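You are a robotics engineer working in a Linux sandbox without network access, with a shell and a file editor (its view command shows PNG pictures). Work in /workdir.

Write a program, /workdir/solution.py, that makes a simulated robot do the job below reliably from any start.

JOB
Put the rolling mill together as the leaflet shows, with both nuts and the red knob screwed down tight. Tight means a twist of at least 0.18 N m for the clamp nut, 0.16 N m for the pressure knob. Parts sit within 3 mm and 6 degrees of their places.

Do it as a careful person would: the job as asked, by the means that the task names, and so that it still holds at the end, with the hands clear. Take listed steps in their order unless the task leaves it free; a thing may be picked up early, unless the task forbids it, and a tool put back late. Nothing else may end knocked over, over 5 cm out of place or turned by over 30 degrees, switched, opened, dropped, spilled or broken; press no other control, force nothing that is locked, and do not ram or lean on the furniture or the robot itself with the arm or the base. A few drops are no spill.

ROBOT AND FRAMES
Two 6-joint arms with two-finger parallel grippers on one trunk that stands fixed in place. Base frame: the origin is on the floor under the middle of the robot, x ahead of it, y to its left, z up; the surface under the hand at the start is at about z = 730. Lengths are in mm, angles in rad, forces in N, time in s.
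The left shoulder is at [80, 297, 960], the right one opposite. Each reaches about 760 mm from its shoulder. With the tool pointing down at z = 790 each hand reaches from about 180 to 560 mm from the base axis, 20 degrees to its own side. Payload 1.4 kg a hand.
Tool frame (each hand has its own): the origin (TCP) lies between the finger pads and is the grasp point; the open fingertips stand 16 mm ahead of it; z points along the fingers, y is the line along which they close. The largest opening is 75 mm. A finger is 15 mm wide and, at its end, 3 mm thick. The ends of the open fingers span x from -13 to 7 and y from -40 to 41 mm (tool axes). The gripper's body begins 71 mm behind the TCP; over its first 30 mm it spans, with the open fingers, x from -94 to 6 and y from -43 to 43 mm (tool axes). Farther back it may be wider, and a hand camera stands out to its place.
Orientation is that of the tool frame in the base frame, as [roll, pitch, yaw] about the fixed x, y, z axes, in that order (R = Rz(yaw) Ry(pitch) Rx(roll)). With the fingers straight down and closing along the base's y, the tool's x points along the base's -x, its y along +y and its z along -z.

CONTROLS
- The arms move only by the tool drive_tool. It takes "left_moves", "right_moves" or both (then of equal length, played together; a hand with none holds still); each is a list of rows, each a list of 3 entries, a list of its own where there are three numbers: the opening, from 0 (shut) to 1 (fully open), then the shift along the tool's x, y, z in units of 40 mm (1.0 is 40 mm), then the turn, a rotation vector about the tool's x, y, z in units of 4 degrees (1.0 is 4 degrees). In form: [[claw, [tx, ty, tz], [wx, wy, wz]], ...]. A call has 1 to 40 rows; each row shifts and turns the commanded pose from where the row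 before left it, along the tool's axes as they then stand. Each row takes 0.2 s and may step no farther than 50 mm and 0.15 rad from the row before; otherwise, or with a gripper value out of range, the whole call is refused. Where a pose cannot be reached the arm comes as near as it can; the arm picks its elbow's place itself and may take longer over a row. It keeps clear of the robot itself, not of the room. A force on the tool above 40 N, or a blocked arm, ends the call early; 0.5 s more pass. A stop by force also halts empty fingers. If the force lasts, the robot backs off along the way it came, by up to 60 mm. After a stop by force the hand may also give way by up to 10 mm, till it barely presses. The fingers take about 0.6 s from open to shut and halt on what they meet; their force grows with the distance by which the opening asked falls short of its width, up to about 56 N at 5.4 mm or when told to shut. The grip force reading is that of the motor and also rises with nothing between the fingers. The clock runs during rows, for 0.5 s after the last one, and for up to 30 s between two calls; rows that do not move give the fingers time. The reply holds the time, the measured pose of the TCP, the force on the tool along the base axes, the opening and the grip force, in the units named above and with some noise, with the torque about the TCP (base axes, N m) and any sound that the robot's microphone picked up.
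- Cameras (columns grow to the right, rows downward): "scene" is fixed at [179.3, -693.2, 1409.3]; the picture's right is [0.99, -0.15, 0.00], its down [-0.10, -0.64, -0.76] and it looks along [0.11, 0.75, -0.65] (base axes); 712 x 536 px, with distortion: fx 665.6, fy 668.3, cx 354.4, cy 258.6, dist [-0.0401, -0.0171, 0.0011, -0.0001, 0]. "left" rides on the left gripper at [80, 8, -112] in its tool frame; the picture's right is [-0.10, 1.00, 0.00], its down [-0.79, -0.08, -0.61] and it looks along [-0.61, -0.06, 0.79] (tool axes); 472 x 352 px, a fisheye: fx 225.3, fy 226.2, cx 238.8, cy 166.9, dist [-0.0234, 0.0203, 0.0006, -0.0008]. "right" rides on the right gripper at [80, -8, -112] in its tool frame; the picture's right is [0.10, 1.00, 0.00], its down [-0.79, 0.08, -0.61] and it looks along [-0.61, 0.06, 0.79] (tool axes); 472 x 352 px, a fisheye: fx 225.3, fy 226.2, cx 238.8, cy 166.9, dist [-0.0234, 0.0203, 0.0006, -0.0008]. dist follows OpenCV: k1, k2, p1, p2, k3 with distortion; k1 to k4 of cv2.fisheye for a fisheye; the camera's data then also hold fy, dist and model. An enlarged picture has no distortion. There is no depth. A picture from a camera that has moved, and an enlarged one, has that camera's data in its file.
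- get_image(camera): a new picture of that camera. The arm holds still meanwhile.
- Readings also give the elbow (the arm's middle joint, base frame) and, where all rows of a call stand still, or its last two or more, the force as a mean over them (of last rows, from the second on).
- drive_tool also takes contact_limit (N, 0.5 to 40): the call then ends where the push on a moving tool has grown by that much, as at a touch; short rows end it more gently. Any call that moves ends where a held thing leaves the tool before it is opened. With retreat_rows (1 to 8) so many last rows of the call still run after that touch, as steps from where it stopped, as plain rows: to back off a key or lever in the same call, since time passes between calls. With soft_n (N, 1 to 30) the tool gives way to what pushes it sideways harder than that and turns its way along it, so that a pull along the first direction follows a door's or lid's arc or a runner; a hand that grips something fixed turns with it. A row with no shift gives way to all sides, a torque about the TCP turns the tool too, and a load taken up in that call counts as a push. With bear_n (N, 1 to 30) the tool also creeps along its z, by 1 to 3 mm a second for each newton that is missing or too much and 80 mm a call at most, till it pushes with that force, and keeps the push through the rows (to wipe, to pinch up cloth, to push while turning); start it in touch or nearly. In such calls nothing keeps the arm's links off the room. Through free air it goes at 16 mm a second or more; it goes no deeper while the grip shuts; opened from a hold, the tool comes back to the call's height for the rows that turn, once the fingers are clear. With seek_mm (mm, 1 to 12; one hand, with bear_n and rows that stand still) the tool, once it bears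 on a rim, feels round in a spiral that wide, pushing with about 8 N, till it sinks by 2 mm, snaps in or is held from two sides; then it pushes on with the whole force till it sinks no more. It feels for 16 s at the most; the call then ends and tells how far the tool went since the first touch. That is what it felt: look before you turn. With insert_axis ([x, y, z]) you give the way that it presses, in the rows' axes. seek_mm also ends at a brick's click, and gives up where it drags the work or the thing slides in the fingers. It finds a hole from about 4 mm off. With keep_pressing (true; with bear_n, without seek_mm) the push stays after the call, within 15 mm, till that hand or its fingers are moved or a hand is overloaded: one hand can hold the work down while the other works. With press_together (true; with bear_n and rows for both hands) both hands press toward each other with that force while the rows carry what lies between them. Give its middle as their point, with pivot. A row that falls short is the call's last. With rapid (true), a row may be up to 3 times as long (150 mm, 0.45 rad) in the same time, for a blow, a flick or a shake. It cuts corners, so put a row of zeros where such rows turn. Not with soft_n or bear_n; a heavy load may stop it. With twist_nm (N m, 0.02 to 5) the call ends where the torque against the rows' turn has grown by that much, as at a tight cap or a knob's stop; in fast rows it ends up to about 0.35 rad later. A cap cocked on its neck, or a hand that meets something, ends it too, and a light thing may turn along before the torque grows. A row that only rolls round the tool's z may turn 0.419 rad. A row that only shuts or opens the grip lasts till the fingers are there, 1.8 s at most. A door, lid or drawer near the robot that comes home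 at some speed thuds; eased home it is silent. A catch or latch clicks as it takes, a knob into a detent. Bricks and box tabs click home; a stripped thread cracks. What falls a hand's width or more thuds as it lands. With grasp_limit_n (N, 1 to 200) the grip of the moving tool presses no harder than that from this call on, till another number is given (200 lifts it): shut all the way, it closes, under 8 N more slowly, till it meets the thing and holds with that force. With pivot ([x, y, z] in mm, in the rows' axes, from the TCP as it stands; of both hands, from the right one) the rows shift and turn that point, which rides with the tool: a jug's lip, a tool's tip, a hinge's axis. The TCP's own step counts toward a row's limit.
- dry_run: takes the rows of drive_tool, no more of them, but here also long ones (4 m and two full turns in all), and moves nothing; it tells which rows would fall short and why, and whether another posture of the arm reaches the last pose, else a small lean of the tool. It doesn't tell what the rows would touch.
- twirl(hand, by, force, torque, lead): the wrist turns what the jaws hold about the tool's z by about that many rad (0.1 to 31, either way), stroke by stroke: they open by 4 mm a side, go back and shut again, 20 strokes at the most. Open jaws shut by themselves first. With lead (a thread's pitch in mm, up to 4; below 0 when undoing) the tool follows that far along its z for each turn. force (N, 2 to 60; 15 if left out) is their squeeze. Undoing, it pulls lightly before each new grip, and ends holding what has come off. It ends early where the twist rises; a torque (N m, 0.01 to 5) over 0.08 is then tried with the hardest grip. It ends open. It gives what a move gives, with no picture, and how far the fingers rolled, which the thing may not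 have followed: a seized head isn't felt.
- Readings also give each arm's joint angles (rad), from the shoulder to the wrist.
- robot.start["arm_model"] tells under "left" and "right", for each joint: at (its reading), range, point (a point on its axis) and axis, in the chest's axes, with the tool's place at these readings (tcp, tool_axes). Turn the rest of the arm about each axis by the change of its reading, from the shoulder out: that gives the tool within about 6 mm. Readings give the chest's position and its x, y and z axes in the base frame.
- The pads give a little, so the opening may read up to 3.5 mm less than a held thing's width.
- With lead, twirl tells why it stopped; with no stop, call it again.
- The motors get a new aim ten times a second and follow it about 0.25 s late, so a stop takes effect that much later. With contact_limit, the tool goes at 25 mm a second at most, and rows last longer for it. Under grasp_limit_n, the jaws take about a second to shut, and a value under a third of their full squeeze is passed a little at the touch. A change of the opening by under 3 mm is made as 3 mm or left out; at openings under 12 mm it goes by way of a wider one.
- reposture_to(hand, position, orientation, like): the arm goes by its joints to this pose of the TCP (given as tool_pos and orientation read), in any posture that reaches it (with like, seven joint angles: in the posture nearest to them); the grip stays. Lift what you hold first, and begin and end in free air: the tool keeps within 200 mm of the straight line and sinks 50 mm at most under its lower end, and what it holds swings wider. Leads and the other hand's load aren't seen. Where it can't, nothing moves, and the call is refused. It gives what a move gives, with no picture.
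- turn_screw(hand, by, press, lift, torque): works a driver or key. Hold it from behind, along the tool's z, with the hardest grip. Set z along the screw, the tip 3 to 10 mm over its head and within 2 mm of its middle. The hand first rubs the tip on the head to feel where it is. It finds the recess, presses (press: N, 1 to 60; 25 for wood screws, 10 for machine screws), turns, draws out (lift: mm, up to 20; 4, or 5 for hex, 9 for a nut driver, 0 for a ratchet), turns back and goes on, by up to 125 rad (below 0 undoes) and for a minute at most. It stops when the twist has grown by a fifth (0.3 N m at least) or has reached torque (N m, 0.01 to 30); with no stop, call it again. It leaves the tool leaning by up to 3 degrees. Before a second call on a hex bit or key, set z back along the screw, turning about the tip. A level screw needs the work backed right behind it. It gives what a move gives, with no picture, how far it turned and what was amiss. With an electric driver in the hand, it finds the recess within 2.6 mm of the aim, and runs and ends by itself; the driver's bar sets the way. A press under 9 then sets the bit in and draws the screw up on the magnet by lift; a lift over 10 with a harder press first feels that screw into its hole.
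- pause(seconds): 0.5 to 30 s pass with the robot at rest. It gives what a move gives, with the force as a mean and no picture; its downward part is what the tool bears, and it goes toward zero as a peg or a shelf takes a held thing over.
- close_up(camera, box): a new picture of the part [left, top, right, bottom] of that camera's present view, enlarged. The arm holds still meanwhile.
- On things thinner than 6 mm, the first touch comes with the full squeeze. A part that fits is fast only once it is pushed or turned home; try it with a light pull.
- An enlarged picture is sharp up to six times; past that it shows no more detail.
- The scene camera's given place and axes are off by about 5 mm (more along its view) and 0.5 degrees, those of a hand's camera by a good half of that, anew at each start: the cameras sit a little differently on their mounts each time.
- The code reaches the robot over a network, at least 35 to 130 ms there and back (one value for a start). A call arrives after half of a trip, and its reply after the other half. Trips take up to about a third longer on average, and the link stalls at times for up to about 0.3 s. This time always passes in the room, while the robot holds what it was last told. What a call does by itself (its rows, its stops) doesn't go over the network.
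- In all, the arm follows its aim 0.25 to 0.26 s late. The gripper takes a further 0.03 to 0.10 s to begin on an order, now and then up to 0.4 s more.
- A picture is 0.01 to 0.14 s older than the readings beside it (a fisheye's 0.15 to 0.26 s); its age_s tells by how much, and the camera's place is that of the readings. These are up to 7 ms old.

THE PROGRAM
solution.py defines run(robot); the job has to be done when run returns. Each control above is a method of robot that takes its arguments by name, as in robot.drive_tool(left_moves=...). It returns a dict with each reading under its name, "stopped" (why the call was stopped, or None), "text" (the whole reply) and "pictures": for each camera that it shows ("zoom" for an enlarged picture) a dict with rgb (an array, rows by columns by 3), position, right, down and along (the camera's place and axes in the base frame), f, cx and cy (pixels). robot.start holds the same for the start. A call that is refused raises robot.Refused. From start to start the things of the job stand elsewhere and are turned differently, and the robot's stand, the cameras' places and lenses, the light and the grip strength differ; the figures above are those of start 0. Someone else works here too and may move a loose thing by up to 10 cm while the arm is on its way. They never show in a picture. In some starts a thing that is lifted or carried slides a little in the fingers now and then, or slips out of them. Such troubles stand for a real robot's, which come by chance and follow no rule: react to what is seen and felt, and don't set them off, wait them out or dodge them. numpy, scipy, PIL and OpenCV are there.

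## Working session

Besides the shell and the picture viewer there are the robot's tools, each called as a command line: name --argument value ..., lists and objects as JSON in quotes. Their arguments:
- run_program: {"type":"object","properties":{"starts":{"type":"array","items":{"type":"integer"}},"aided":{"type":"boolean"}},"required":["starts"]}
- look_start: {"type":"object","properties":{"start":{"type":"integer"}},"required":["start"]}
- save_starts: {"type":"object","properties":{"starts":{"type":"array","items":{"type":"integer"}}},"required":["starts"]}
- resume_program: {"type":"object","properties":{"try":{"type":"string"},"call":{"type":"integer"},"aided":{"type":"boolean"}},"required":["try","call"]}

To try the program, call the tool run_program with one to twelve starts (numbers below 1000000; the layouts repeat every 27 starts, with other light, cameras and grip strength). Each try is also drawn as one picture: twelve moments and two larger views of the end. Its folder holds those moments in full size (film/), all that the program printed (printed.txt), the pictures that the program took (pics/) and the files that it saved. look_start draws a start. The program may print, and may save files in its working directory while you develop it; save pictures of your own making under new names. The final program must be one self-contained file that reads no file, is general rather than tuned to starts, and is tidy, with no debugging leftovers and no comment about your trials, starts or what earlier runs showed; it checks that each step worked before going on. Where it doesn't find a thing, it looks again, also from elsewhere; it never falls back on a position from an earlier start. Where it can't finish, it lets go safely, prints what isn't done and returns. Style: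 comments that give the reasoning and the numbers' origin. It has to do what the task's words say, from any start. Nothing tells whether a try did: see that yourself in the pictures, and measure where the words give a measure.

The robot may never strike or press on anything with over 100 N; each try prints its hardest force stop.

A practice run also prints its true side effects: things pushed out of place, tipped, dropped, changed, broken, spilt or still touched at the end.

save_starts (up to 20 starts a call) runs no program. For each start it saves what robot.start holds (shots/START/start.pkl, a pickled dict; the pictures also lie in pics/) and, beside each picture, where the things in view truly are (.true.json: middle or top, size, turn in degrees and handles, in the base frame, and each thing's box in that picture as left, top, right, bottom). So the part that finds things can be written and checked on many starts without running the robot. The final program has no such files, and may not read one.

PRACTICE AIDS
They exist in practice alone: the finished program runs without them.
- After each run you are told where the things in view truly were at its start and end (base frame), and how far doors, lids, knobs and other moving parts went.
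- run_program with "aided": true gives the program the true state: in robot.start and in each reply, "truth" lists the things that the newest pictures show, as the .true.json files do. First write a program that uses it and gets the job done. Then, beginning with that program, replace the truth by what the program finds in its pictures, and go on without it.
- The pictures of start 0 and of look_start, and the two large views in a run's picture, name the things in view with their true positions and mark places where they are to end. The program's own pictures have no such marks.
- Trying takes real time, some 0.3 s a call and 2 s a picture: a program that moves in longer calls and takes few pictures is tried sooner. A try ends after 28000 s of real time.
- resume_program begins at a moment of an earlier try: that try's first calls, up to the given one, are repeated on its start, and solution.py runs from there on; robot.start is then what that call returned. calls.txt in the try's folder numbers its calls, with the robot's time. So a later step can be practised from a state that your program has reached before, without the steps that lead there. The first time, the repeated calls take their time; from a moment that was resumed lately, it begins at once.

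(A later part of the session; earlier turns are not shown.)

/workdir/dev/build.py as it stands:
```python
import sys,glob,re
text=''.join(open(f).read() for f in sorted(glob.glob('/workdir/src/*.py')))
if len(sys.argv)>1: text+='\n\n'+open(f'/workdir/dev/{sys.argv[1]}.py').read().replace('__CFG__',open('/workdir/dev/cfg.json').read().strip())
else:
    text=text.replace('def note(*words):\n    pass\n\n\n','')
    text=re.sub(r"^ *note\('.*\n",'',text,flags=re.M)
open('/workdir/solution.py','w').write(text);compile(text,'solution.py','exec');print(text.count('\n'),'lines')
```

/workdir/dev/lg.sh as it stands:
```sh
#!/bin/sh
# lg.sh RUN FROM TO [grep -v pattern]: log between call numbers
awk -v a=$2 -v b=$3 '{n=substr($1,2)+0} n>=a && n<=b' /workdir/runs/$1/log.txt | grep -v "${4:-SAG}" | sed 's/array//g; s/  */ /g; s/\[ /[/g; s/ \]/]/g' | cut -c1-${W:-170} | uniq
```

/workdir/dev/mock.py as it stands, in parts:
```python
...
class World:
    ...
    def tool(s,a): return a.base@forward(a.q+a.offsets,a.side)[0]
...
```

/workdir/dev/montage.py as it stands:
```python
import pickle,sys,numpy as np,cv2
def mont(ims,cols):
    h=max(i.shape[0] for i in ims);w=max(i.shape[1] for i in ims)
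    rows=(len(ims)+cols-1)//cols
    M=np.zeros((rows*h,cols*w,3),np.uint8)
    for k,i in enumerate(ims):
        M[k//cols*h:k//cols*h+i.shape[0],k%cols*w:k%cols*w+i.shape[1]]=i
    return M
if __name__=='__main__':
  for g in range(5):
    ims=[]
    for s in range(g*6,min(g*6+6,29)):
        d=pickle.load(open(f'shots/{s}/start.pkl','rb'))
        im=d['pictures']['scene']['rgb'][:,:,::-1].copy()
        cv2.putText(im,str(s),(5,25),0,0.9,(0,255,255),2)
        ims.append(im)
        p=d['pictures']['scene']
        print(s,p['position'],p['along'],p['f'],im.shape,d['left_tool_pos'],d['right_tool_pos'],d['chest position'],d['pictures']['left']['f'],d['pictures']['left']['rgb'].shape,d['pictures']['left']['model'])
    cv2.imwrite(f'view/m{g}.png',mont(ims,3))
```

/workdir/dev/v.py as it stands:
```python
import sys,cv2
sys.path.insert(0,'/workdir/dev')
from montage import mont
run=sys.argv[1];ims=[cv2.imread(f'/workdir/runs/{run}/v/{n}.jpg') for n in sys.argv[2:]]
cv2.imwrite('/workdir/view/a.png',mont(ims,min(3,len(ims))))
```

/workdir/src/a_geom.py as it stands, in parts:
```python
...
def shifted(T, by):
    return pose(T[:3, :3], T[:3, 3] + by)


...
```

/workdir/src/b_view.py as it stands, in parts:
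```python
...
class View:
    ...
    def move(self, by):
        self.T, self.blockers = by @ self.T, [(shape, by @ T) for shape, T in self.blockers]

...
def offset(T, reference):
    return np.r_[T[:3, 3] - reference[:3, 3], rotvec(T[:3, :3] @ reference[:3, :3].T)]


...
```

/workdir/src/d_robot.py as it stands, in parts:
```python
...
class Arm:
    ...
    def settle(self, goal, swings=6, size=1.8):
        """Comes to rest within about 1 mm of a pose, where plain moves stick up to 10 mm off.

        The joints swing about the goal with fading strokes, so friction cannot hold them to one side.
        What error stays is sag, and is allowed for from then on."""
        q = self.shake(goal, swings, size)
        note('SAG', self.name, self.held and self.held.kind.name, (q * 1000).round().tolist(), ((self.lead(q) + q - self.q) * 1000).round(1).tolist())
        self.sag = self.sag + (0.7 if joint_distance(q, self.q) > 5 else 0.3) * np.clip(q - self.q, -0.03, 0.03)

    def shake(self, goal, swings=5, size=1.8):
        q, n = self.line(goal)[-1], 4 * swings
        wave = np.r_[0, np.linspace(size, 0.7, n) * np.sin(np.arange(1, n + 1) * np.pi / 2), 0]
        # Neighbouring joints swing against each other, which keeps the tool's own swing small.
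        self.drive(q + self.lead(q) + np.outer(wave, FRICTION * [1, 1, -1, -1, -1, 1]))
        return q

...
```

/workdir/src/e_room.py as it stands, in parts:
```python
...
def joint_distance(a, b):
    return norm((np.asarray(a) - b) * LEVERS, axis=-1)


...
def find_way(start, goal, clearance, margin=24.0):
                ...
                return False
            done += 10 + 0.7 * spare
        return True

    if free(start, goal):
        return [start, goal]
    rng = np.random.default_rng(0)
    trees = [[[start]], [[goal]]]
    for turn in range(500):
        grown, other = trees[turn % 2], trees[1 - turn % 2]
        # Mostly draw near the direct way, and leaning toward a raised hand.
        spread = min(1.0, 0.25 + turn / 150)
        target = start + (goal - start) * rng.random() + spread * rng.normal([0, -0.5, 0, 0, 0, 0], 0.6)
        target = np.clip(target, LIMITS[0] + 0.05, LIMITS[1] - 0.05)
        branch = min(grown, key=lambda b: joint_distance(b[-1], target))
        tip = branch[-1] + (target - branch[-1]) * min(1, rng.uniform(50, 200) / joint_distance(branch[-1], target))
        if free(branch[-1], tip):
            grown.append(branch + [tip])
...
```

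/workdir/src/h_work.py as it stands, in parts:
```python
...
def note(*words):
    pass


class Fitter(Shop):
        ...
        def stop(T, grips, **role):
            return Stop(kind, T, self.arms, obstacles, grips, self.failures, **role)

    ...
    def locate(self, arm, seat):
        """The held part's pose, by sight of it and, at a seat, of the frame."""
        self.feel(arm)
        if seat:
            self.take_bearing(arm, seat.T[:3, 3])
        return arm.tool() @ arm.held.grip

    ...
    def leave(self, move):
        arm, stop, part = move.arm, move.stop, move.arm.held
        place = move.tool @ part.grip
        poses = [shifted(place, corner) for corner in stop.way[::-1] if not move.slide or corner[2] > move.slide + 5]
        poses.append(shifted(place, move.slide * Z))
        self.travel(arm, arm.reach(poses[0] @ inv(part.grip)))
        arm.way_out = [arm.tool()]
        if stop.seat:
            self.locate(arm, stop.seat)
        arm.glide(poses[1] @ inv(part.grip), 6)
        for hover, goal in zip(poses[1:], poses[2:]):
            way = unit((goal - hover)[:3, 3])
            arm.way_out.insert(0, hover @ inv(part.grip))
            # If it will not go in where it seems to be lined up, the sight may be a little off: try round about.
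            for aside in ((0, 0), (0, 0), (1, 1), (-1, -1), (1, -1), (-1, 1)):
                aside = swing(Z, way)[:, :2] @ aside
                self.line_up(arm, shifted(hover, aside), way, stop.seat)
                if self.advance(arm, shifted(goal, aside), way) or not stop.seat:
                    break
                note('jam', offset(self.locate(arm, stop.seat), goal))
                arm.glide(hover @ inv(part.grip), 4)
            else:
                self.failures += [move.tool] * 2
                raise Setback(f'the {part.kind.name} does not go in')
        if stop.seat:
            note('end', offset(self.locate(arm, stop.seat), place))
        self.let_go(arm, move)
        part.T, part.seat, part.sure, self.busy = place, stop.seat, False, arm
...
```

View /workdir/view/a.png

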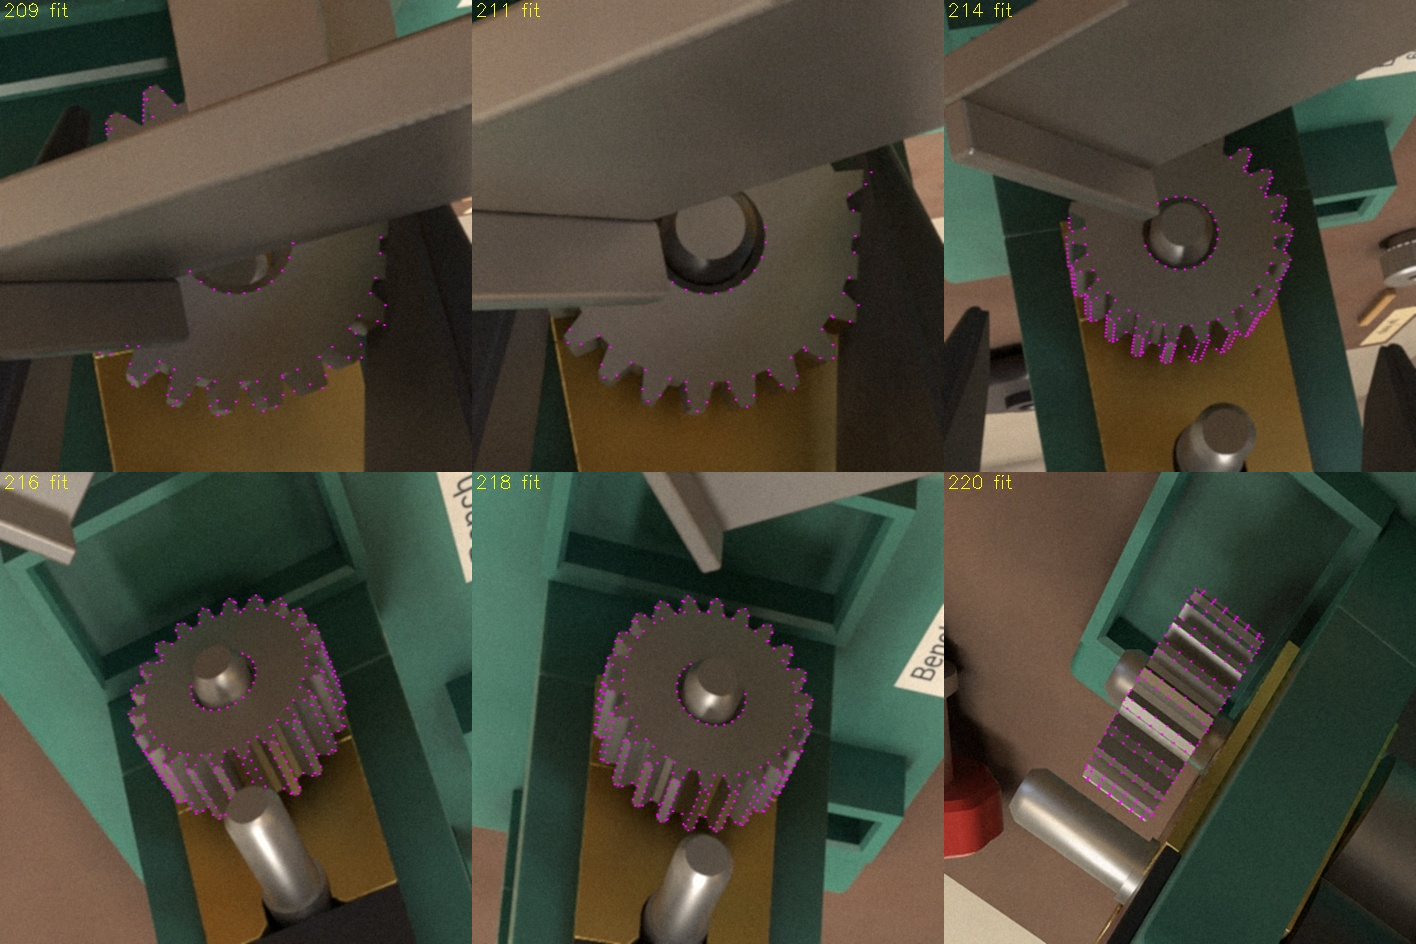

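```bash
cd /workdir && python - <<'E'
p='src/h_work.py';s=open(p).read()
s=s.replace("note('jam', offset(self.locate(arm, stop.seat), goal))","note('jam', offset(arm.tool() @ part.grip, goal))")
s=s.replace('''        if stop.seat:
            note('end', offset(self.locate(arm, stop.seat), place))
''','''        # The part may have given way in the fingers, so only a sight tells whether it is home.
        for _ in range(2 if stop.seat else 0):
            behind = (goal - self.locate(arm, stop.seat))[:3, 3] @ way
            note('end', offset(arm.tool() @ part.grip, goal))
            if behind < (3 if move.slide or stop.seat.twist else 1.5):
                break
            arm.shake(shifted(arm.tool(), min(behind + 2, 8) * way), 3)
''')
open(p,'w').write(s)
p='src/d_robot.py';s=open(p).read()
s=s.replace('''        self.sag = self.sag + (0.7 if joint_distance(q, self.q) > 5 else 0.3) * np.clip(q - self.q, -0.03, 0.03)
''','''        self.sag = np.clip(self.sag + (0.7 if joint_distance(q, self.q) > 5 else 0.3) * (q - self.q), -0.03, 0.03)
''')
open(p,'w').write(s)
p='src/e_room.py';s=open(p).read()
s=s.replace('''    for turn in range(500):
''','''    for turn in range(600):
        margin = min(margin, 38 - turn / 20)        # better a narrow way than none
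''')
open(p,'w').write(s)
E
Q=1 OMP_NUM_THREADS=1 timeout 500 python dev/mock.py 7 2>&1 | cut -c1-150 | tail -30 | tr '\n' ';'; echo '{"truth":0}' > dev/cfg.json; python dev/build.py hook_dev
```

```text
room 0;0 short bearing block ok cpu 3 sim 54;1 short bearing block ok cpu 26 sim 115;2 plain roller ok cpu 11 sim 68;3 tall bearing block ok cpu 13 sim 56;4 tall bearing block ok cpu 3 sim 52;5 dimpled roller ok cpu 4 sim 66;6 pressure yoke ok cpu 1 sim 56;7 steel gear ok cpu 25 sim 53;8 steel gear ok cpu 5 sim 56;9 gear guard ok cpu 2 sim 57;10 hand wheel ok cpu 2 sim 58;11 feed rest ok cpu 3 sim 53;12 bridge plate ok cpu 1 sim 58;   arc left 176 14.999999999999996;13 clamp nut ok cpu 12 sim 235;   arc left 232 0.0;14 clamp nut ok cpu 4 sim 228;   arc left 184 14.999999999999996;15 pressure knob ok cpu 42 sim 278;True;True;True;total sim 1574.40000000017 calls 797;2455 lines
```

run_program --starts '[7,12,18,1]' --aided true

```text
start 7: the program ran to its end; ended at 2782 s after 1108 calls; force stops 0; side effects: none; picture: runs/029_start7/film.png
truly, at the start (base frame, mm): short bearing block middle [402.0, 409.0, 748.0], turned -5.0 degrees; short bearing block middle [623.0, 100.0, 744.0], turned -73.0 degrees; tall bearing block middle [489.0, 299.0, 756.0], turned -143.0 degrees; tall bearing block middle [500.0, 406.0, 756.0], turned 78.0 degrees; plain roller middle [338.0, 445.0, 756.0], turned 95.0 degrees; dimpled roller middle [492.0, 554.0, 747.0], turned 74.0 degrees; pressure yoke middle [513.0, -292.0, 743.0], turned -48.0 degrees; bridge plate middle [416.0, -113.0, 752.0], turned -90.0 degrees; steel gear middle [558.0, -3.0, 756.0], turned 115.0 degrees; steel gear middle [441.0, -7.0, 756.0], turned 107.0 degrees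; gear guard middle [650.0, -215.0, 780.0], turned 167.0 degrees; hand wheel middle [432.0, 313.0, 749.0], turned -30.0 degrees; feed rest middle [623.0, 312.0, 761.0], turned -140.0 degrees; clamp nut middle [540.0, 196.0, 746.0], turned -46.0 degrees; clamp nut middle [514.0, -63.0, 746.0], turned 50.0 degrees; pressure knob middle [653.0, 44.0, 743.0], turned -57.0 degrees
truly, at the end (base frame, mm): short bearing block middle [453.0, 89.0, 788.0], turned -91.0 degrees; short bearing block middle [454.0, 177.0, 788.0], turned 89.0 degrees; tall bearing block middle [454.0, 177.0, 815.0], turned -91.0 degrees; tall bearing block middle [453.0, 89.0, 815.0], turned 89.0 degrees; plain roller middle [453.0, 132.0, 791.0], turned -91.0 degrees; dimpled roller middle [454.0, 121.0, 825.0], turned -91.0 degrees; pressure yoke middle [453.0, 134.0, 845.0], turned 90.0 degrees; bridge plate middle [453.0, 133.0, 866.0], turned -91.0 degrees; steel gear middle [453.0, 68.0, 825.0], turned 89.0 degrees; steel gear middle [453.0, 68.0, 790.0], turned 89.0 degrees; gear guard middle [452.0, 62.0, 801.0], turned -91.0 degrees; hand wheel middle [454.0, 201.0, 790.0], turned -91.0 degrees; feed rest middle [404.0, 134.0, 782.0], turned -90.0 degrees; clamp nut middle [474.0, 89.0, 878.0], turned 77.0 degrees; clamp nut middle [432.0, 178.0, 878.0], turned 146.0 degrees; pressure knob middle [453.0, 133.0, 885.0], turned 16.0 degrees
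the right arm cannot follow a straight line there
the dimpled roller is not where it was
the right arm cannot follow a straight line there
final [True, True, True]

start 12: the program ran to its end; ended at 3130 s after 1264 calls; force stops 0; side effects: none; picture: runs/029_start12/film.png
truly, at the start (base frame, mm): short bearing block middle [486.0, 417.0, 748.0], turned -90.0 degrees; short bearing block middle [585.0, 307.0, 748.0], turned 45.0 degrees; tall bearing block middle [577.0, 234.0, 756.0], turned 90.0 degrees; tall bearing block middle [569.0, 374.0, 756.0], turned -78.0 degrees; plain roller middle [343.0, 357.0, 756.0], turned -90.0 degrees; dimpled roller middle [530.0, 521.0, 747.0], turned 166.0 degrees; pressure yoke middle [343.0, 6.0, 752.0], turned 176.0 degrees; bridge plate middle [416.0, -113.0, 752.0], turned -90.0 degrees; steel gear middle [545.0, 145.0, 756.0], turned -59.0 degrees; steel gear middle [461.0, -18.0, 756.0], turned -149.0 degrees; gear guard middle [564.0, 36.0, 789.0], turned -170.0 degrees; hand wheel middle [288.0, 177.0, 747.0], turned 0.0 degrees; feed rest middle [308.0, 99.0, 770.0], turned 164.0 degrees; clamp nut middle [313.0, -66.0, 746.0], turned -162.0 degrees; clamp nut middle [624.0, 115.0, 737.0], turned 152.0 degrees; pressure knob middle [557.0, -197.0, 752.0], turned 127.0 degrees
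truly, at the end (base frame, mm): short bearing block middle [453.0, 90.0, 788.0], turned -90.0 degrees; short bearing block middle [453.0, 178.0, 788.0], turned 90.0 degrees; tall bearing block middle [453.0, 178.0, 815.0], turned 90.0 degrees; tall bearing block middle [453.0, 90.0, 815.0], turned -90.0 degrees; plain roller middle [453.0, 133.0, 791.0], turned 89.0 degrees; dimpled roller middle [453.0, 123.0, 825.0], turned -90.0 degrees; pressure yoke middle [452.0, 134.0, 845.0], turned 90.0 degrees; bridge plate middle [453.0, 134.0, 866.0], turned -90.0 degrees; steel gear middle [452.0, 69.0, 790.0], turned -91.0 degrees; gear guard middle [451.0, 62.0, 801.0], turned -91.0 degrees; hand wheel middle [454.0, 204.0, 790.0], turned -91.0 degrees; feed rest middle [403.0, 134.0, 782.0], turned 90.0 degrees; clamp nut middle [473.0, 90.0, 878.0], turned -174.0 degrees; clamp nut middle [431.0, 178.0, 878.0], turned 152.0 degrees; pressure knob middle [453.0, 134.0, 885.0], turned -98.0 degrees
the left arm was stopped: stopped in row 7 (left hand): the held thing left the tool; the commanded pose is now the measured one
the hand did not get round the tall bearing block
the gear guard does not sit in its place
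the hand did not get round the gear guard
the fingers did not close squarely on the gear guard
the left arm was stopped: out of reach
the hand did not get round the pressure knob
final [True, True, True]

start 18: the program ran to its end; ended at 3135 s after 1295 calls; force stops 0; side effects: none; picture: runs/029_start18/film.png
truly, at the start (base frame, mm): short bearing block middle [486.0, 317.0, 748.0], turned -90.0 degrees; short bearing block middle [353.0, -88.0, 748.0], turned 95.0 degrees; tall bearing block middle [650.0, 237.0, 747.0], turned 117.0 degrees; tall bearing block middle [652.0, 299.0, 747.0], turned -178.0 degrees; plain roller middle [343.0, 257.0, 756.0], turned -90.0 degrees; dimpled roller middle [411.0, 275.0, 756.0], turned -90.0 degrees; pressure yoke middle [319.0, -190.0, 752.0], turned 103.0 degrees; bridge plate middle [416.0, -213.0, 752.0], turned -90.0 degrees; steel gear middle [647.0, 187.0, 737.0], turned -158.0 degrees; steel gear middle [338.0, 80.0, 756.0], turned -163.0 degrees; gear guard middle [512.0, -371.0, 744.0], turned 62.0 degrees; hand wheel middle [620.0, 11.0, 742.0], turned 180.0 degrees; feed rest middle [540.0, 10.0, 770.0], turned 80.0 degrees; clamp nut middle [592.0, 73.0, 746.0], turned -93.0 degrees; clamp nut middle [346.0, -42.0, 746.0], turned -23.0 degrees; pressure knob middle [501.0, -101.0, 753.0], turned -111.0 degrees
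truly, at the end (base frame, mm): short bearing block middle [452.0, 78.0, 788.0], turned -90.0 degrees; short bearing block middle [452.0, -10.0, 788.0], turned 90.0 degrees; tall bearing block middle [452.0, -10.0, 815.0], turned 90.0 degrees; tall bearing block middle [452.0, 78.0, 815.0], turned -90.0 degrees; plain roller middle [452.0, 34.0, 791.0], turned 90.0 degrees; dimpled roller middle [452.0, 22.0, 825.0], turned -90.0 degrees; pressure yoke middle [452.0, 34.0, 845.0], turned 90.0 degrees; bridge plate middle [452.0, 34.0, 866.0], turned -90.0 degrees; steel gear middle [452.0, -31.0, 825.0], turned -90.0 degrees; steel gear middle [452.0, -31.0, 790.0], turned -90.0 degrees; gear guard middle [452.0, -38.0, 801.0], turned -90.0 degrees; hand wheel middle [452.0, 101.0, 791.0], turned -90.0 degrees; feed rest middle [403.0, 34.0, 782.0], turned 90.0 degrees; clamp nut middle [431.0, 78.0, 878.0], turned -59.0 degrees; clamp nut middle [473.0, -10.0, 878.0], turned -30.0 degrees; pressure knob middle [452.0, 34.0, 885.0], turned -97.0 degrees
the left arm was stopped: stopped in row 8 (left hand): the held thing left the tool; the commanded pose is now the measured one
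the short bearing block is not where it was
final [True, True, True]

start 1: the program ran to its end; ended at 899 s after 357 calls; force stops 0; side effects: none; picture: runs/029_start1/film.png
truly, at the start (base frame, mm): short bearing block middle [382.0, 393.0, 748.0], turned -81.0 degrees; short bearing block middle [433.0, -41.0, 748.0], turned 95.0 degrees; tall bearing block middle [227.0, 33.0, 756.0], turned 89.0 degrees; tall bearing block middle [444.0, 196.0, 756.0], turned 58.0 degrees; plain roller middle [201.0, 277.0, 756.0], turned 73.0 degrees; dimpled roller middle [311.0, 296.0, 756.0], turned -90.0 degrees; pressure yoke middle [532.0, -322.0, 743.0], turned 31.0 degrees; bridge plate middle [316.0, -163.0, 752.0], turned -90.0 degrees; steel gear middle [590.0, -138.0, 747.0], turned -64.0 degrees; steel gear middle [297.0, -53.0, 756.0], turned 52.0 degrees; gear guard middle [401.0, -218.0, 789.0], turned -90.0 degrees; hand wheel middle [518.0, -6.0, 745.0], turned -180.0 degrees; feed rest middle [232.0, 113.0, 770.0], turned 65.0 degrees; clamp nut middle [434.0, 138.0, 746.0], turned 42.0 degrees; clamp nut middle [530.0, 241.0, 737.0], turned 178.0 degrees; pressure knob middle [432.0, -103.0, 752.0], turned 75.0 degrees
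truly, at the end (base frame, mm): short bearing block middle [351.0, 40.0, 788.0], turned -90.0 degrees; short bearing block middle [351.0, 128.0, 788.0], turned -90.0 degrees; tall bearing block middle [227.0, 33.0, 756.0], turned 89.0 degrees; tall bearing block middle [351.0, 40.0, 815.0], turned 90.0 degrees; plain roller middle [352.0, 84.0, 791.0], turned -90.0 degrees; dimpled roller middle [311.0, 296.0, 756.0], turned -90.0 degrees; pressure yoke middle [532.0, -322.0, 743.0], turned 31.0 degrees; bridge plate middle [316.0, -163.0, 752.0], turned -90.0 degrees; steel gear middle [590.0, -138.0, 747.0], turned -64.0 degrees; steel gear middle [297.0, -53.0, 756.0], turned 52.0 degrees; gear guard middle [401.0, -218.0, 789.0], turned -90.0 degrees; hand wheel middle [518.0, -6.0, 745.0], turned -180.0 degrees; feed rest middle [232.0, 113.0, 770.0], turned 65.0 degrees; clamp nut middle [434.0, 138.0, 746.0], turned 42.0 degrees; clamp nut middle [530.0, 241.0, 737.0], turned 178.0 degrees; pressure knob middle [432.0, -103.0, 752.0], turned 75.0 degrees
the tall bearing block is not where it was
the tall bearing block is not where it was
the tall bearing block is not where it was
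the tall bearing block is not where it was
the tall bearing block is not where it was
the tall bearing block is not where it was
the tall bearing block is not where it was
the tall bearing block is not where it was
FAILED 4
```

```bash
cd /workdir; cat > dev/sum.sh <<'E'
#!/bin/sh
# sum.sh RUNNUMBER: setbacks and step times
for d in /workdir/runs/$1_start*; do echo "== $(basename $d)"; grep -v "^the \|^no " $d/printed.txt | tail -12 | cut -c1-200
awk '/ STEP /{for(i=1;i<=NF;i++) if($i=="sim") printf "[%s %s@%s] ",$3,$1,$(i+1)} /SETBACK|FINISHED| jam |survey/{printf "\n   %s\n",substr($0,1,130)} /REPLY/ && !/reposture|torque grew/{printf "\n   %s\n",substr($0,1,230)}' $d/log.txt | grep -v '^$'; done
E
chmod +x dev/sum.sh; dev/sum.sh 029
```

```text
== 029_start1
FAILED 4
   c88 survey 16 missing [] 89 355
[-1 c88@220] [0 c88@220] [1 c125@330] [2 c182@465] [3 c228@575] [4 c268@658] 
   c278 SETBACK the tall bearing block is not where it was
   c289 SETBACK the tall bearing block is not where it was
   c300 SETBACK the tall bearing block is not where it was
   c311 SETBACK the tall bearing block is not where it was
   c322 SETBACK the tall bearing block is not where it was
   c333 SETBACK the tall bearing block is not where it was
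   c344 SETBACK the tall bearing block is not where it was
   c355 SETBACK the tall bearing block is not where it was
   c357 FINISHED 899.40 1279.22
== 029_start12
final [True, True, True]
   c87 survey 16 missing [] 88 352
[-1 c87@214] [0 c87@214] 
   c101 REPLY drive_tool stopped in row 7 (left hand): the held thing left the tool; the commanded pose is now the measured one ['stopped in row 7 (left hand): the held thing left the tool; the commanded pose is now the measured one'
   c101 SETBACK the left arm was stopped: stopped in row 7 (left hand): the held thing left the tool; the commanded pose is now the m
[1 c142@367] [2 c181@445] [3 c225@557] [4 c266@655] 
   c280 SETBACK the hand did not get round the tall bearing block
[5 c323@798] [6 c370@905] [7 c407@995] [8 c452@1110] [9 c508@1275] 
   c554 jam [ 0.5  1.2  6.3  0.6  0.4 -0.1]
   c569 jam [ 0.8 -0.5  6.2  0.5 -0.  -0.3]
   c578 jam [ 1.5  0.2  7.3  0.1 -0.6 -0.4]
   c593 jam [ 3.5  0.4  7.   0.  -0.4 -0.4]
   c621 SETBACK the gear guard does not sit in its place
   c632 SETBACK the hand did not get round the gear guard
   c644 SETBACK the fingers did not close squarely on the gear guard
   c690 survey 16 missing [] 50 2783
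   c756 jam [ 3.2  4.1  6.7  1.3 -1.2  0.2]
[10 c771@1930] [11 c814@2029] [12 c853@2118] [13 c889@2192] 
   c896 REPLY drive_tool None ["left hand out of reach, approached as far as the arm can: row 34 (row 34: the arm would meet the robot's body; short by 4.0 mm and 0.0 rad)"]
   c896 SETBACK the left arm was stopped: out of reach
[14 c1013@2511] [15 c1111@2762] 
   c1191 SETBACK the hand did not get round the pressure knob
[16 c1248@3087] 
   c1264 FINISHED 3129.50 5531.04
== 029_start18
final [True, True, True]
   c85 survey 15 missing ['steel gear'] 88 343
[-1 c85@205] [0 c113@311] [1 c157@416] 
   c172 REPLY drive_tool stopped in row 8 (left hand): the held thing left the tool; the commanded pose is now the measured one ['stopped in row 8 (left hand): the held thing left the tool; the commanded pose is now the measured one'
   c172 SETBACK the left arm was stopped: stopped in row 8 (left hand): the held thing left the tool; the commanded pose is now the m
   c185 SETBACK the short bearing block is not where it was
[2 c272@749] [3 c341@933] [4 c378@1006] [5 c434@1145] 
   c465 jam [ 1.2 -1.2  2.7 -0.3 -0.5 -0.1]
[6 c477@1238] [7 c521@1334] [8 c579@1492] [9 c702@1820] [10 c761@1936] [11 c794@2001] [12 c853@2150] [13 c885@2208] [14 c1049@2577] [15 c1156@2830] [16 c1282@3099] 
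   c1295 FINISHED 3135.10 5087.06
== 029_start7
final [True, True, True]
   c86 survey 16 missing [] 89 354
[-1 c86@213] [0 c112@330] [1 c156@428] 
   c165 SETBACK the right arm cannot follow a straight line there
[2 c216@611] [3 c265@735] [4 c306@833] 
   c333 jam [-0.   0.5 59.9  0.2 -1.   0.3]
   c342 jam [-0.  -0.8 59.8  0.2 -0.7  0.2]
[5 c360@968] 
   c366 SETBACK the dimpled roller is not where it was
[6 c419@1114] [7 c460@1206] [8 c501@1310] 
   c509 SETBACK the right arm cannot follow a straight line there
[9 c564@1479] [10 c631@1643] [11 c677@1747] [12 c713@1826] [13 c753@1907] [14 c871@2184] [15 c977@2462] [16 c1094@2743] 
   c1108 FINISHED 2782.40 4947.72
```

```bash
cd /workdir; dev/lg.sh 029_start1 268 300 | cut -c1-170; python dev/v.py 029_start1 $(dev/lg.sh 029_start1 268 289 | grep "fit\|inspect" | sed 's/.*#\([0-9]*\).*/\1/' | head -6)
```

```text
c268 fit #99 0.78 241.35 [-0.2 -0.1 1.7 -0.4 -0.3 0.1]
c268 measure 0.78 241.35 [-0.1 -0.1 1.4 -0.4 -0.3 0.1] -0.34
c268 STEP 4 tall bearing block real 985 cpu 145 sim 658 {'drive_tool': 601, 'close_up': 128}
c272 inspect #100
c272 inspect #101
c272 found [-124. -52. 17.] 45.47 [('tall bearing block', ([-129., -51., 18.]), ([-0., -0., 1.]))] 1005
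c272 route tall bearing block l tilt3 x[-1. 0. 0.] w24+22 s0 @[-134. -51. 30.] > l tilt0 x[-1. 0. -0.] w24+16 s6 @[-6. 44. 88.]
c274 fit #102 0.76 442.90 [1.2 0.7 1. 0.5 -2.1 0.2]
c276 fit #103 0.86 451.37 [-1. 0.6 -0.5 0.5 -0.1 0.2]
c276 near [2.2 1.3 1.7]
c278 fit #104 0.22 432.99 [4.4 2.9 4.4 -0.3 2.2 -0.7]
c278 SETBACK the tall bearing block is not where it was
c283 inspect #105
c283 inspect #106
c283 found [-128. -50. 18.] 45.47 [('tall bearing block', ([-126., -51., 17.]), ([-0., -0., 1.]))] 1042
c283 route tall bearing block l tilt0 x[-1. 0. 0.] w24+22 s0 @[-132. -51. 29.] > l tilt0 x[-1. 0. -0.] w24+16 s6 @[-6. 44. 88.]
c285 fit #107 0.78 471.00 [-1.1 0.1 1.6 0.2 0.2 0.]
c287 fit #108 0.86 452.87 [-1.5 0. -0.6 0.3 0. -0.1]
c287 near [2. 2.1 2.3]
c289 fit #109 0.26 429.66 [3.4 4.8 5.6 -1.2 0.2 0.1]
c289 SETBACK the tall bearing block is not where it was
c294 inspect #110
c294 inspect #111
c294 found [-129. -51. 18.] 45.47 [('tall bearing block', ([-126., -51., 17.]), ([-0., -0., 1.]))] 1081
c294 route tall bearing block l tilt0 x[-1. 0. 0.] w24+22 s0 @[-132. -51. 29.] > l tilt0 x[-1. 0. -0.] w24+16 s6 @[-6. 44. 88.]
c296 fit #112 0.80 470.83 [-1.8 -0.1 1.8 -0.1 0.2 -0.1]
c298 fit #113 0.84 404.72 [-0.6 -0. -0.1 0.4 0.1 0.1]
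c298 near [0.9 1.3 2.9]
c300 fit #114 0.23 430.01 [2.7 2. 5.9 -0.2 -1.7 0.6]
c300 SETBACK the tall bearing block is not where it was
```

View /workdir/view/a.png

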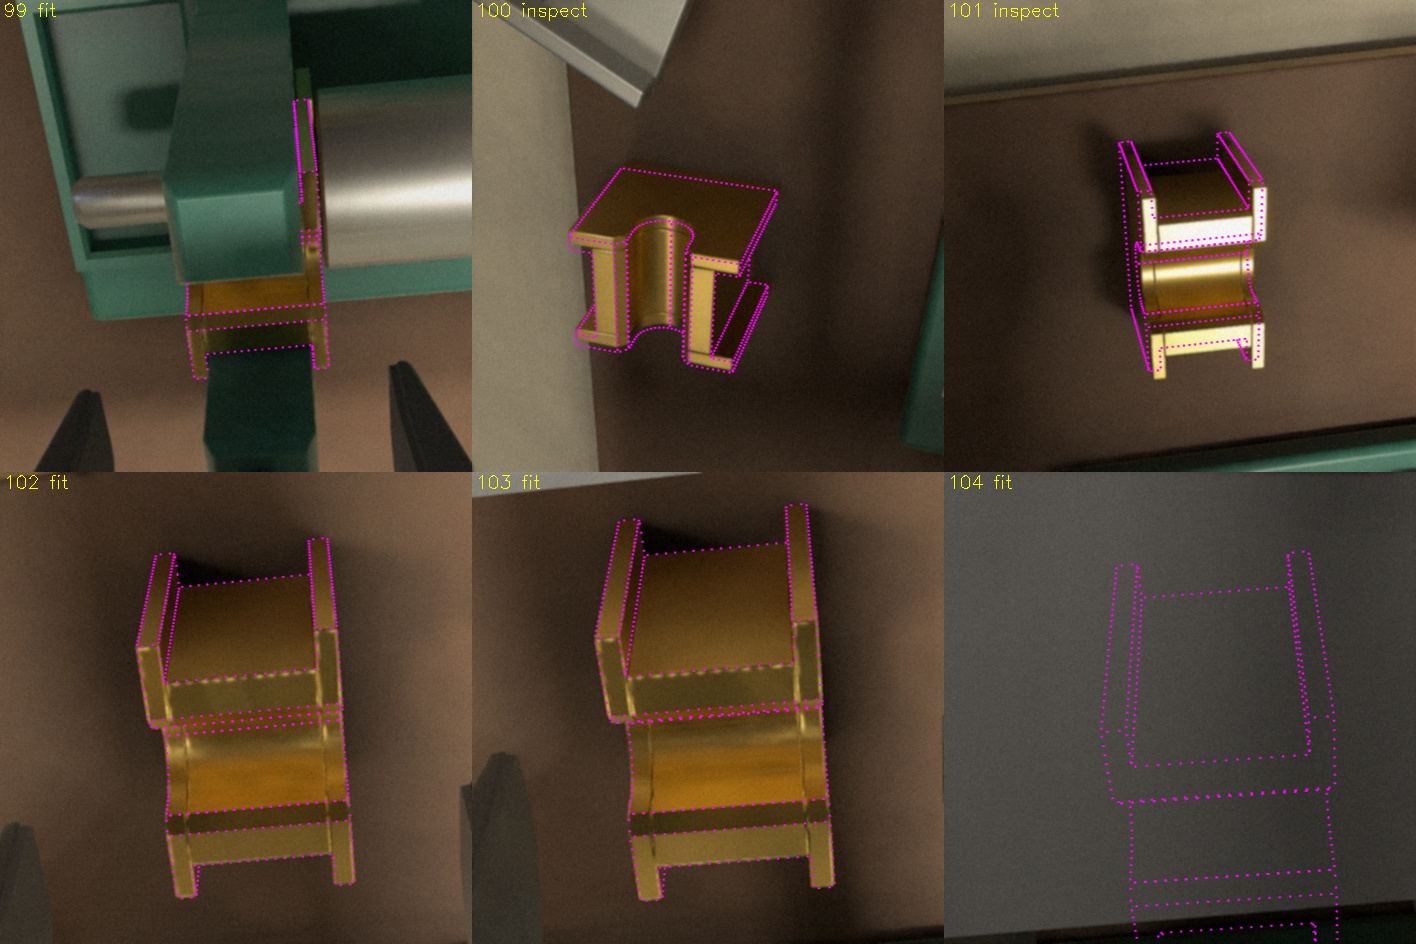

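```bash
cd /workdir && dev/lg.sh 029_start12 508 771 "SAG\|near\|inspect\|bearing #\|fit #" | cut -c1-170; python dev/v.py 029_start12 $(dev/lg.sh 029_start12 545 621 | grep "bearing #\|fit" | sed 's/.*#\([0-9]*\).*/\1/' | awk '{a[NR]=$1} END{print a[3],a[4],a[NR-9],a[NR-8],a[NR-4],a[NR-2]}')
```

```text
c508 measure 0.86 396.66 [0.3 -0.1 0.2 0. 0. -0.1] -0.63
c508 STEP 9 gear guard real 1983 cpu 295 sim 1275 {'drive_tool': 1323, 'close_up': 237, 'reposture_to': 2}
c513 found [114. -98. 51.] 76.63 [('gear guard', ([113., -100., 51.]), ([0., -0., 1.]))] 1997
c513 route gear guard r tilt45 x[-0.7 -0.1 -0.7] w52+22 s0 @[107. -101. 45.] > r tilt45 x[0. -0.7 -0.7] w52+16 s0 @[0. -78. 57.]
c523 width 51.10 51.80
c533 lined up [0.4 0.9 3. -0.6 -0.5 -0.7] [-0.2 -0. -2.2 -1.4 1.6 -0.2]
c536 lined up [1. -0.5 1.6 0.3 -0.3 0.1] [0.1 1.7 -3.2 -0.8 2.7 0.2]
c539 lined up [-1.6 0.6 0.4 0.1 0. -0.1] [0.4 2.5 -4.5 -0.2 1.5 0.1]
c542 lined up [0. 0.3 0.7 0.1 -0.1 0.] [0.3 3. -5.3 1.1 1.6 0.6]
c543 advance 17.00 [-2.1 1.1 1.2 0.4 0.1 0.4]
c544 advance 33.66 [-1. 2.2 2.7 0.5 -0.1 0.5]
c547 lined up [0.4 1.5 1.4 0.9 -0.4 0.6] [0.5 3.6 -4.5 1.2 -0.5 0.2]
c550 lined up [0.3 0.6 0.5 0.8 0.1 0.2] [0.4 2.8 -3.2 1.4 -1.4 0.4]
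c551 advance 14.39 [-0.2 1.5 6.1 0.6 0.1 0.3]
c553 advance 14.39 [0.6 0.7 5.9 0.4 0.2 -0.2]
c554 advance 14.39 [0.4 1.3 6.3 0.6 0.4 -0.1]
c554 jam [0.5 1.2 6.3 0.6 0.4 -0.1]
c558 lined up [-2. -2.2 -5.2 -2.5 -0.1 -0.5] [0.1 -3.3 -7.1 4.6 -3.5 -0.5]
c561 lined up [0.6 0.6 -2.5 1.7 0.4 0.3] [0.5 -4.9 -5.9 4.1 -1.3 -0.9]
c564 lined up [-1.1 -0.4 -1.2 0.4 0.4 -0.] [0.6 -5.9 -5.8 3.4 -3. -0.8]
c565 advance 12.70 [0. 0.6 6.2 0.3 0.1 0.]
c567 advance 12.70 [3.9 0.9 7.5 0.5 -1.1 -0.1]
c569 advance 12.70 [0.8 -0.5 6.2 0.5 -0. -0.3]
c569 jam [0.8 -0.5 6.2 0.5 -0. -0.3]
c573 lined up [-0.7 -0.1 -1.5 -0.5 0.2 -0.2] [0.8 -6.9 -6. 3.4 -3.3 -0.7]
c574 advance 12.53 [1.6 0.6 6.5 -0.1 -0.3 -0.2]
c576 advance 12.53 [2.3 1.5 7.3 0.5 -0.6 0.]
c578 advance 12.53 [2.2 1.5 7.3 0.1 -0.6 -0.4]
c578 jam [1.5 0.2 7.3 0.1 -0.6 -0.4]
c582 lined up [1.2 1.3 0.7 -0.5 -0.5 -0.3] [0.5 -6.4 -5.5 3.4 -1.6 -0.4]
c585 lined up [2.5 -0.5 0.9 0.3 -0.4 -0.1] [0.6 -6.7 -3.6 2.6 1.5 -1.1]
c588 lined up [0.5 -0.2 -0. 0.5 -0.2 0.1] [0.3 -6.3 -5. 5.1 1. -0.6]
c589 advance 13.93 [1. 1.2 7. 0.6 -0.3 0.2]
c591 advance 13.93 [0.3 0.3 7.1 0.2 -0. -0.1]
c593 advance 13.93 [2.8 -0.9 7. 0. -0.4 -0.4]
c593 jam [3.5 0.4 7. 0. -0.4 -0.4]
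c597 lined up [-2.1 -1.2 -5.6 -0.8 0.4 0.4] [0.3 -6.7 -6.8 5. 2.1 -0.2]
c600 lined up [0.7 -0.6 -6.1 0.1 0. -0.] [-0.2 -6.8 -5.5 2.4 3.2 -0.3]
c601 advance 7.90 [1.4 0.9 6. 0.4 -0.5 0.]
c603 advance 7.90 [2.7 0.2 4.5 0.4 -0.4 -0.3]
c604 advance 7.90 [2.2 1.7 -0.7 0.5 -0.6 -0.]
c606 end [2.6 2.1 -0. 0.1 -0.6 0.]
c611 measure 0.69 354.84 [1.4 1.2 9.9 0. -0. -0.5] 10.14
c614 measure 0.62 316.57 [-4.4 3.3 13.1 1.4 -0.3 1.5] 17.60
c617 measure 0.42 285.38 [-11. -1.9 2.7 1.2 2.5 -0.4] 6.52
c621 measure 0.43 316.86 [1.5 1.7 13.3 0. -2.4 -0.] 9.90
c621 SETBACK the gear guard does not sit in its place
c621 route gear guard r tilt46 x[0. -0.7 -0.7] w52+22 s0 @[-4. -94. 72.] > r tilt45 x[0. -0.7 -0.7] w52+16 s0 @[0. -97. 60.]
c632 SETBACK the hand did not get round the gear guard
c633 route gear guard l tilt11 x[-0. 1. -0.2] w52+22 s0 @[-0. -93. 79.] > l tilt15 x[-0. 1. -0.3] w52+16 s0 @[0. -87. 83.]
c643 width 0.00 51.80
c644 SETBACK the fingers did not close squarely on the gear guard
c649 found [10. -80. 61.] 76.63 [] 2691
c653 found [10. -80. 61.] 168.63 [('feed rest', ([-146., -36., 32.]), ([-0., 0., 1.]))] 2707
c690 survey 16 missing [] 50 2783
c694 found [-4. -139. 29.] 76.63 [('gear guard', ([-0., -128., 26.]), ([-0. , 1. , -0.2]))] 2802
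c694 route gear guard r tilt43 x[-0.1 -0.7 -0.7] w52+22 s0 @[-3. -153. 29.] > r tilt60 x[-0.3 0.4 0.9] w52+22 s0 @[-115. -138. 75.]
c703 width 51.10 51.80
c710 lined up [1.6 -0.2 0.4 -0.2 -0.6 -0.] [0.1 -0.2 -2.9 0. 2.5 -0.3]
c711 advance 8.49 [0.7 -0.2 -1.3 -0.2 0.1 0.]
c715 route gear guard r tilt15 x[-0.5 0.8 -0.3] w52+22 s0 @[-130. -111. 93.] > r tilt15 x[0. -1. -0.3] w52+16 s0 @[0. -96. 106.]
c722 width 51.50 51.80
c732 lined up [1. 0.2 -0. 1.1 -0.3 0.1] [-0.6 0.3 -3. -0.8 0.6 -0.3]
c735 lined up [2.1 3.5 2.9 1. -0.4 0.3] [-0.8 0.6 -1.1 0.9 -0.4 -0.5]
c738 lined up [-0.9 -0.7 -0.7 1. 0.1 -0.] [-1.1 1.5 -2.4 0.9 -0.8 -0.8]
c739 advance 17.00 [-0.8 -0.2 1.7 -0. -0. -0.4]
c740 advance 35.45 [-1.2 1.2 0.5 0.2 0.2 -0.1]
c743 lined up [-2.2 -2.3 -3.3 -1. 0.2 -0.4] [-0.6 1.5 -11.6 5.6 -1.3 -0.2]
c746 lined up [0.3 -1.5 -1.8 -0.8 0. -0.] [-0.5 0.5 -11.3 4.8 0.7 -0.2]
c749 lined up [1.3 1.6 1.6 -0.2 -0.3 -0.] [-1.1 -4.3 2.6 -2. 3.7 2.2]
c752 lined up [-1.4 -1.8 -5.6 -0.6 0.6 -0.] [0.4 -13.6 4.8 -5. 3.1 0.6]
c753 advance 8.69 [-1.4 -0.7 7.2 0. -0.2 -0.]
c755 advance 8.69 [2.6 0.1 5.9 0.6 -0.8 0.2]
c756 advance 8.69 [2.4 3.1 6.2 1.3 -1.2 0.2]
c756 jam [3.2 4.1 6.7 1.3 -1.2 0.2]
c760 lined up [0. -0.6 5.5 1. -0.1 0.5] [-0.2 1.3 -9.7 0.6 1.1 -0.4]
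c761 advance 19.03 [1.7 2.2 5.6 0.8 -0.4 -0.2]
c762 advance 19.03 [2.6 2.6 6.2 1. -0.8 -0.]
c764 advance 19.03 [1.3 -0.9 -0.4 0.1 -0.1 0.1]
c766 end [-0.1 -0.1 -0.4 -0.6 -0.4 -0.9]
c771 measure 0.96 298.05 [-0.5 -0. -0.9 0.6 0.1 -0.4] -0.01
c771 STEP 10 hand wheel real 3139 cpu 371 sim 1930 {'drive_tool': 2304, 'close_up': 335, 'reposture_to': 2}
```

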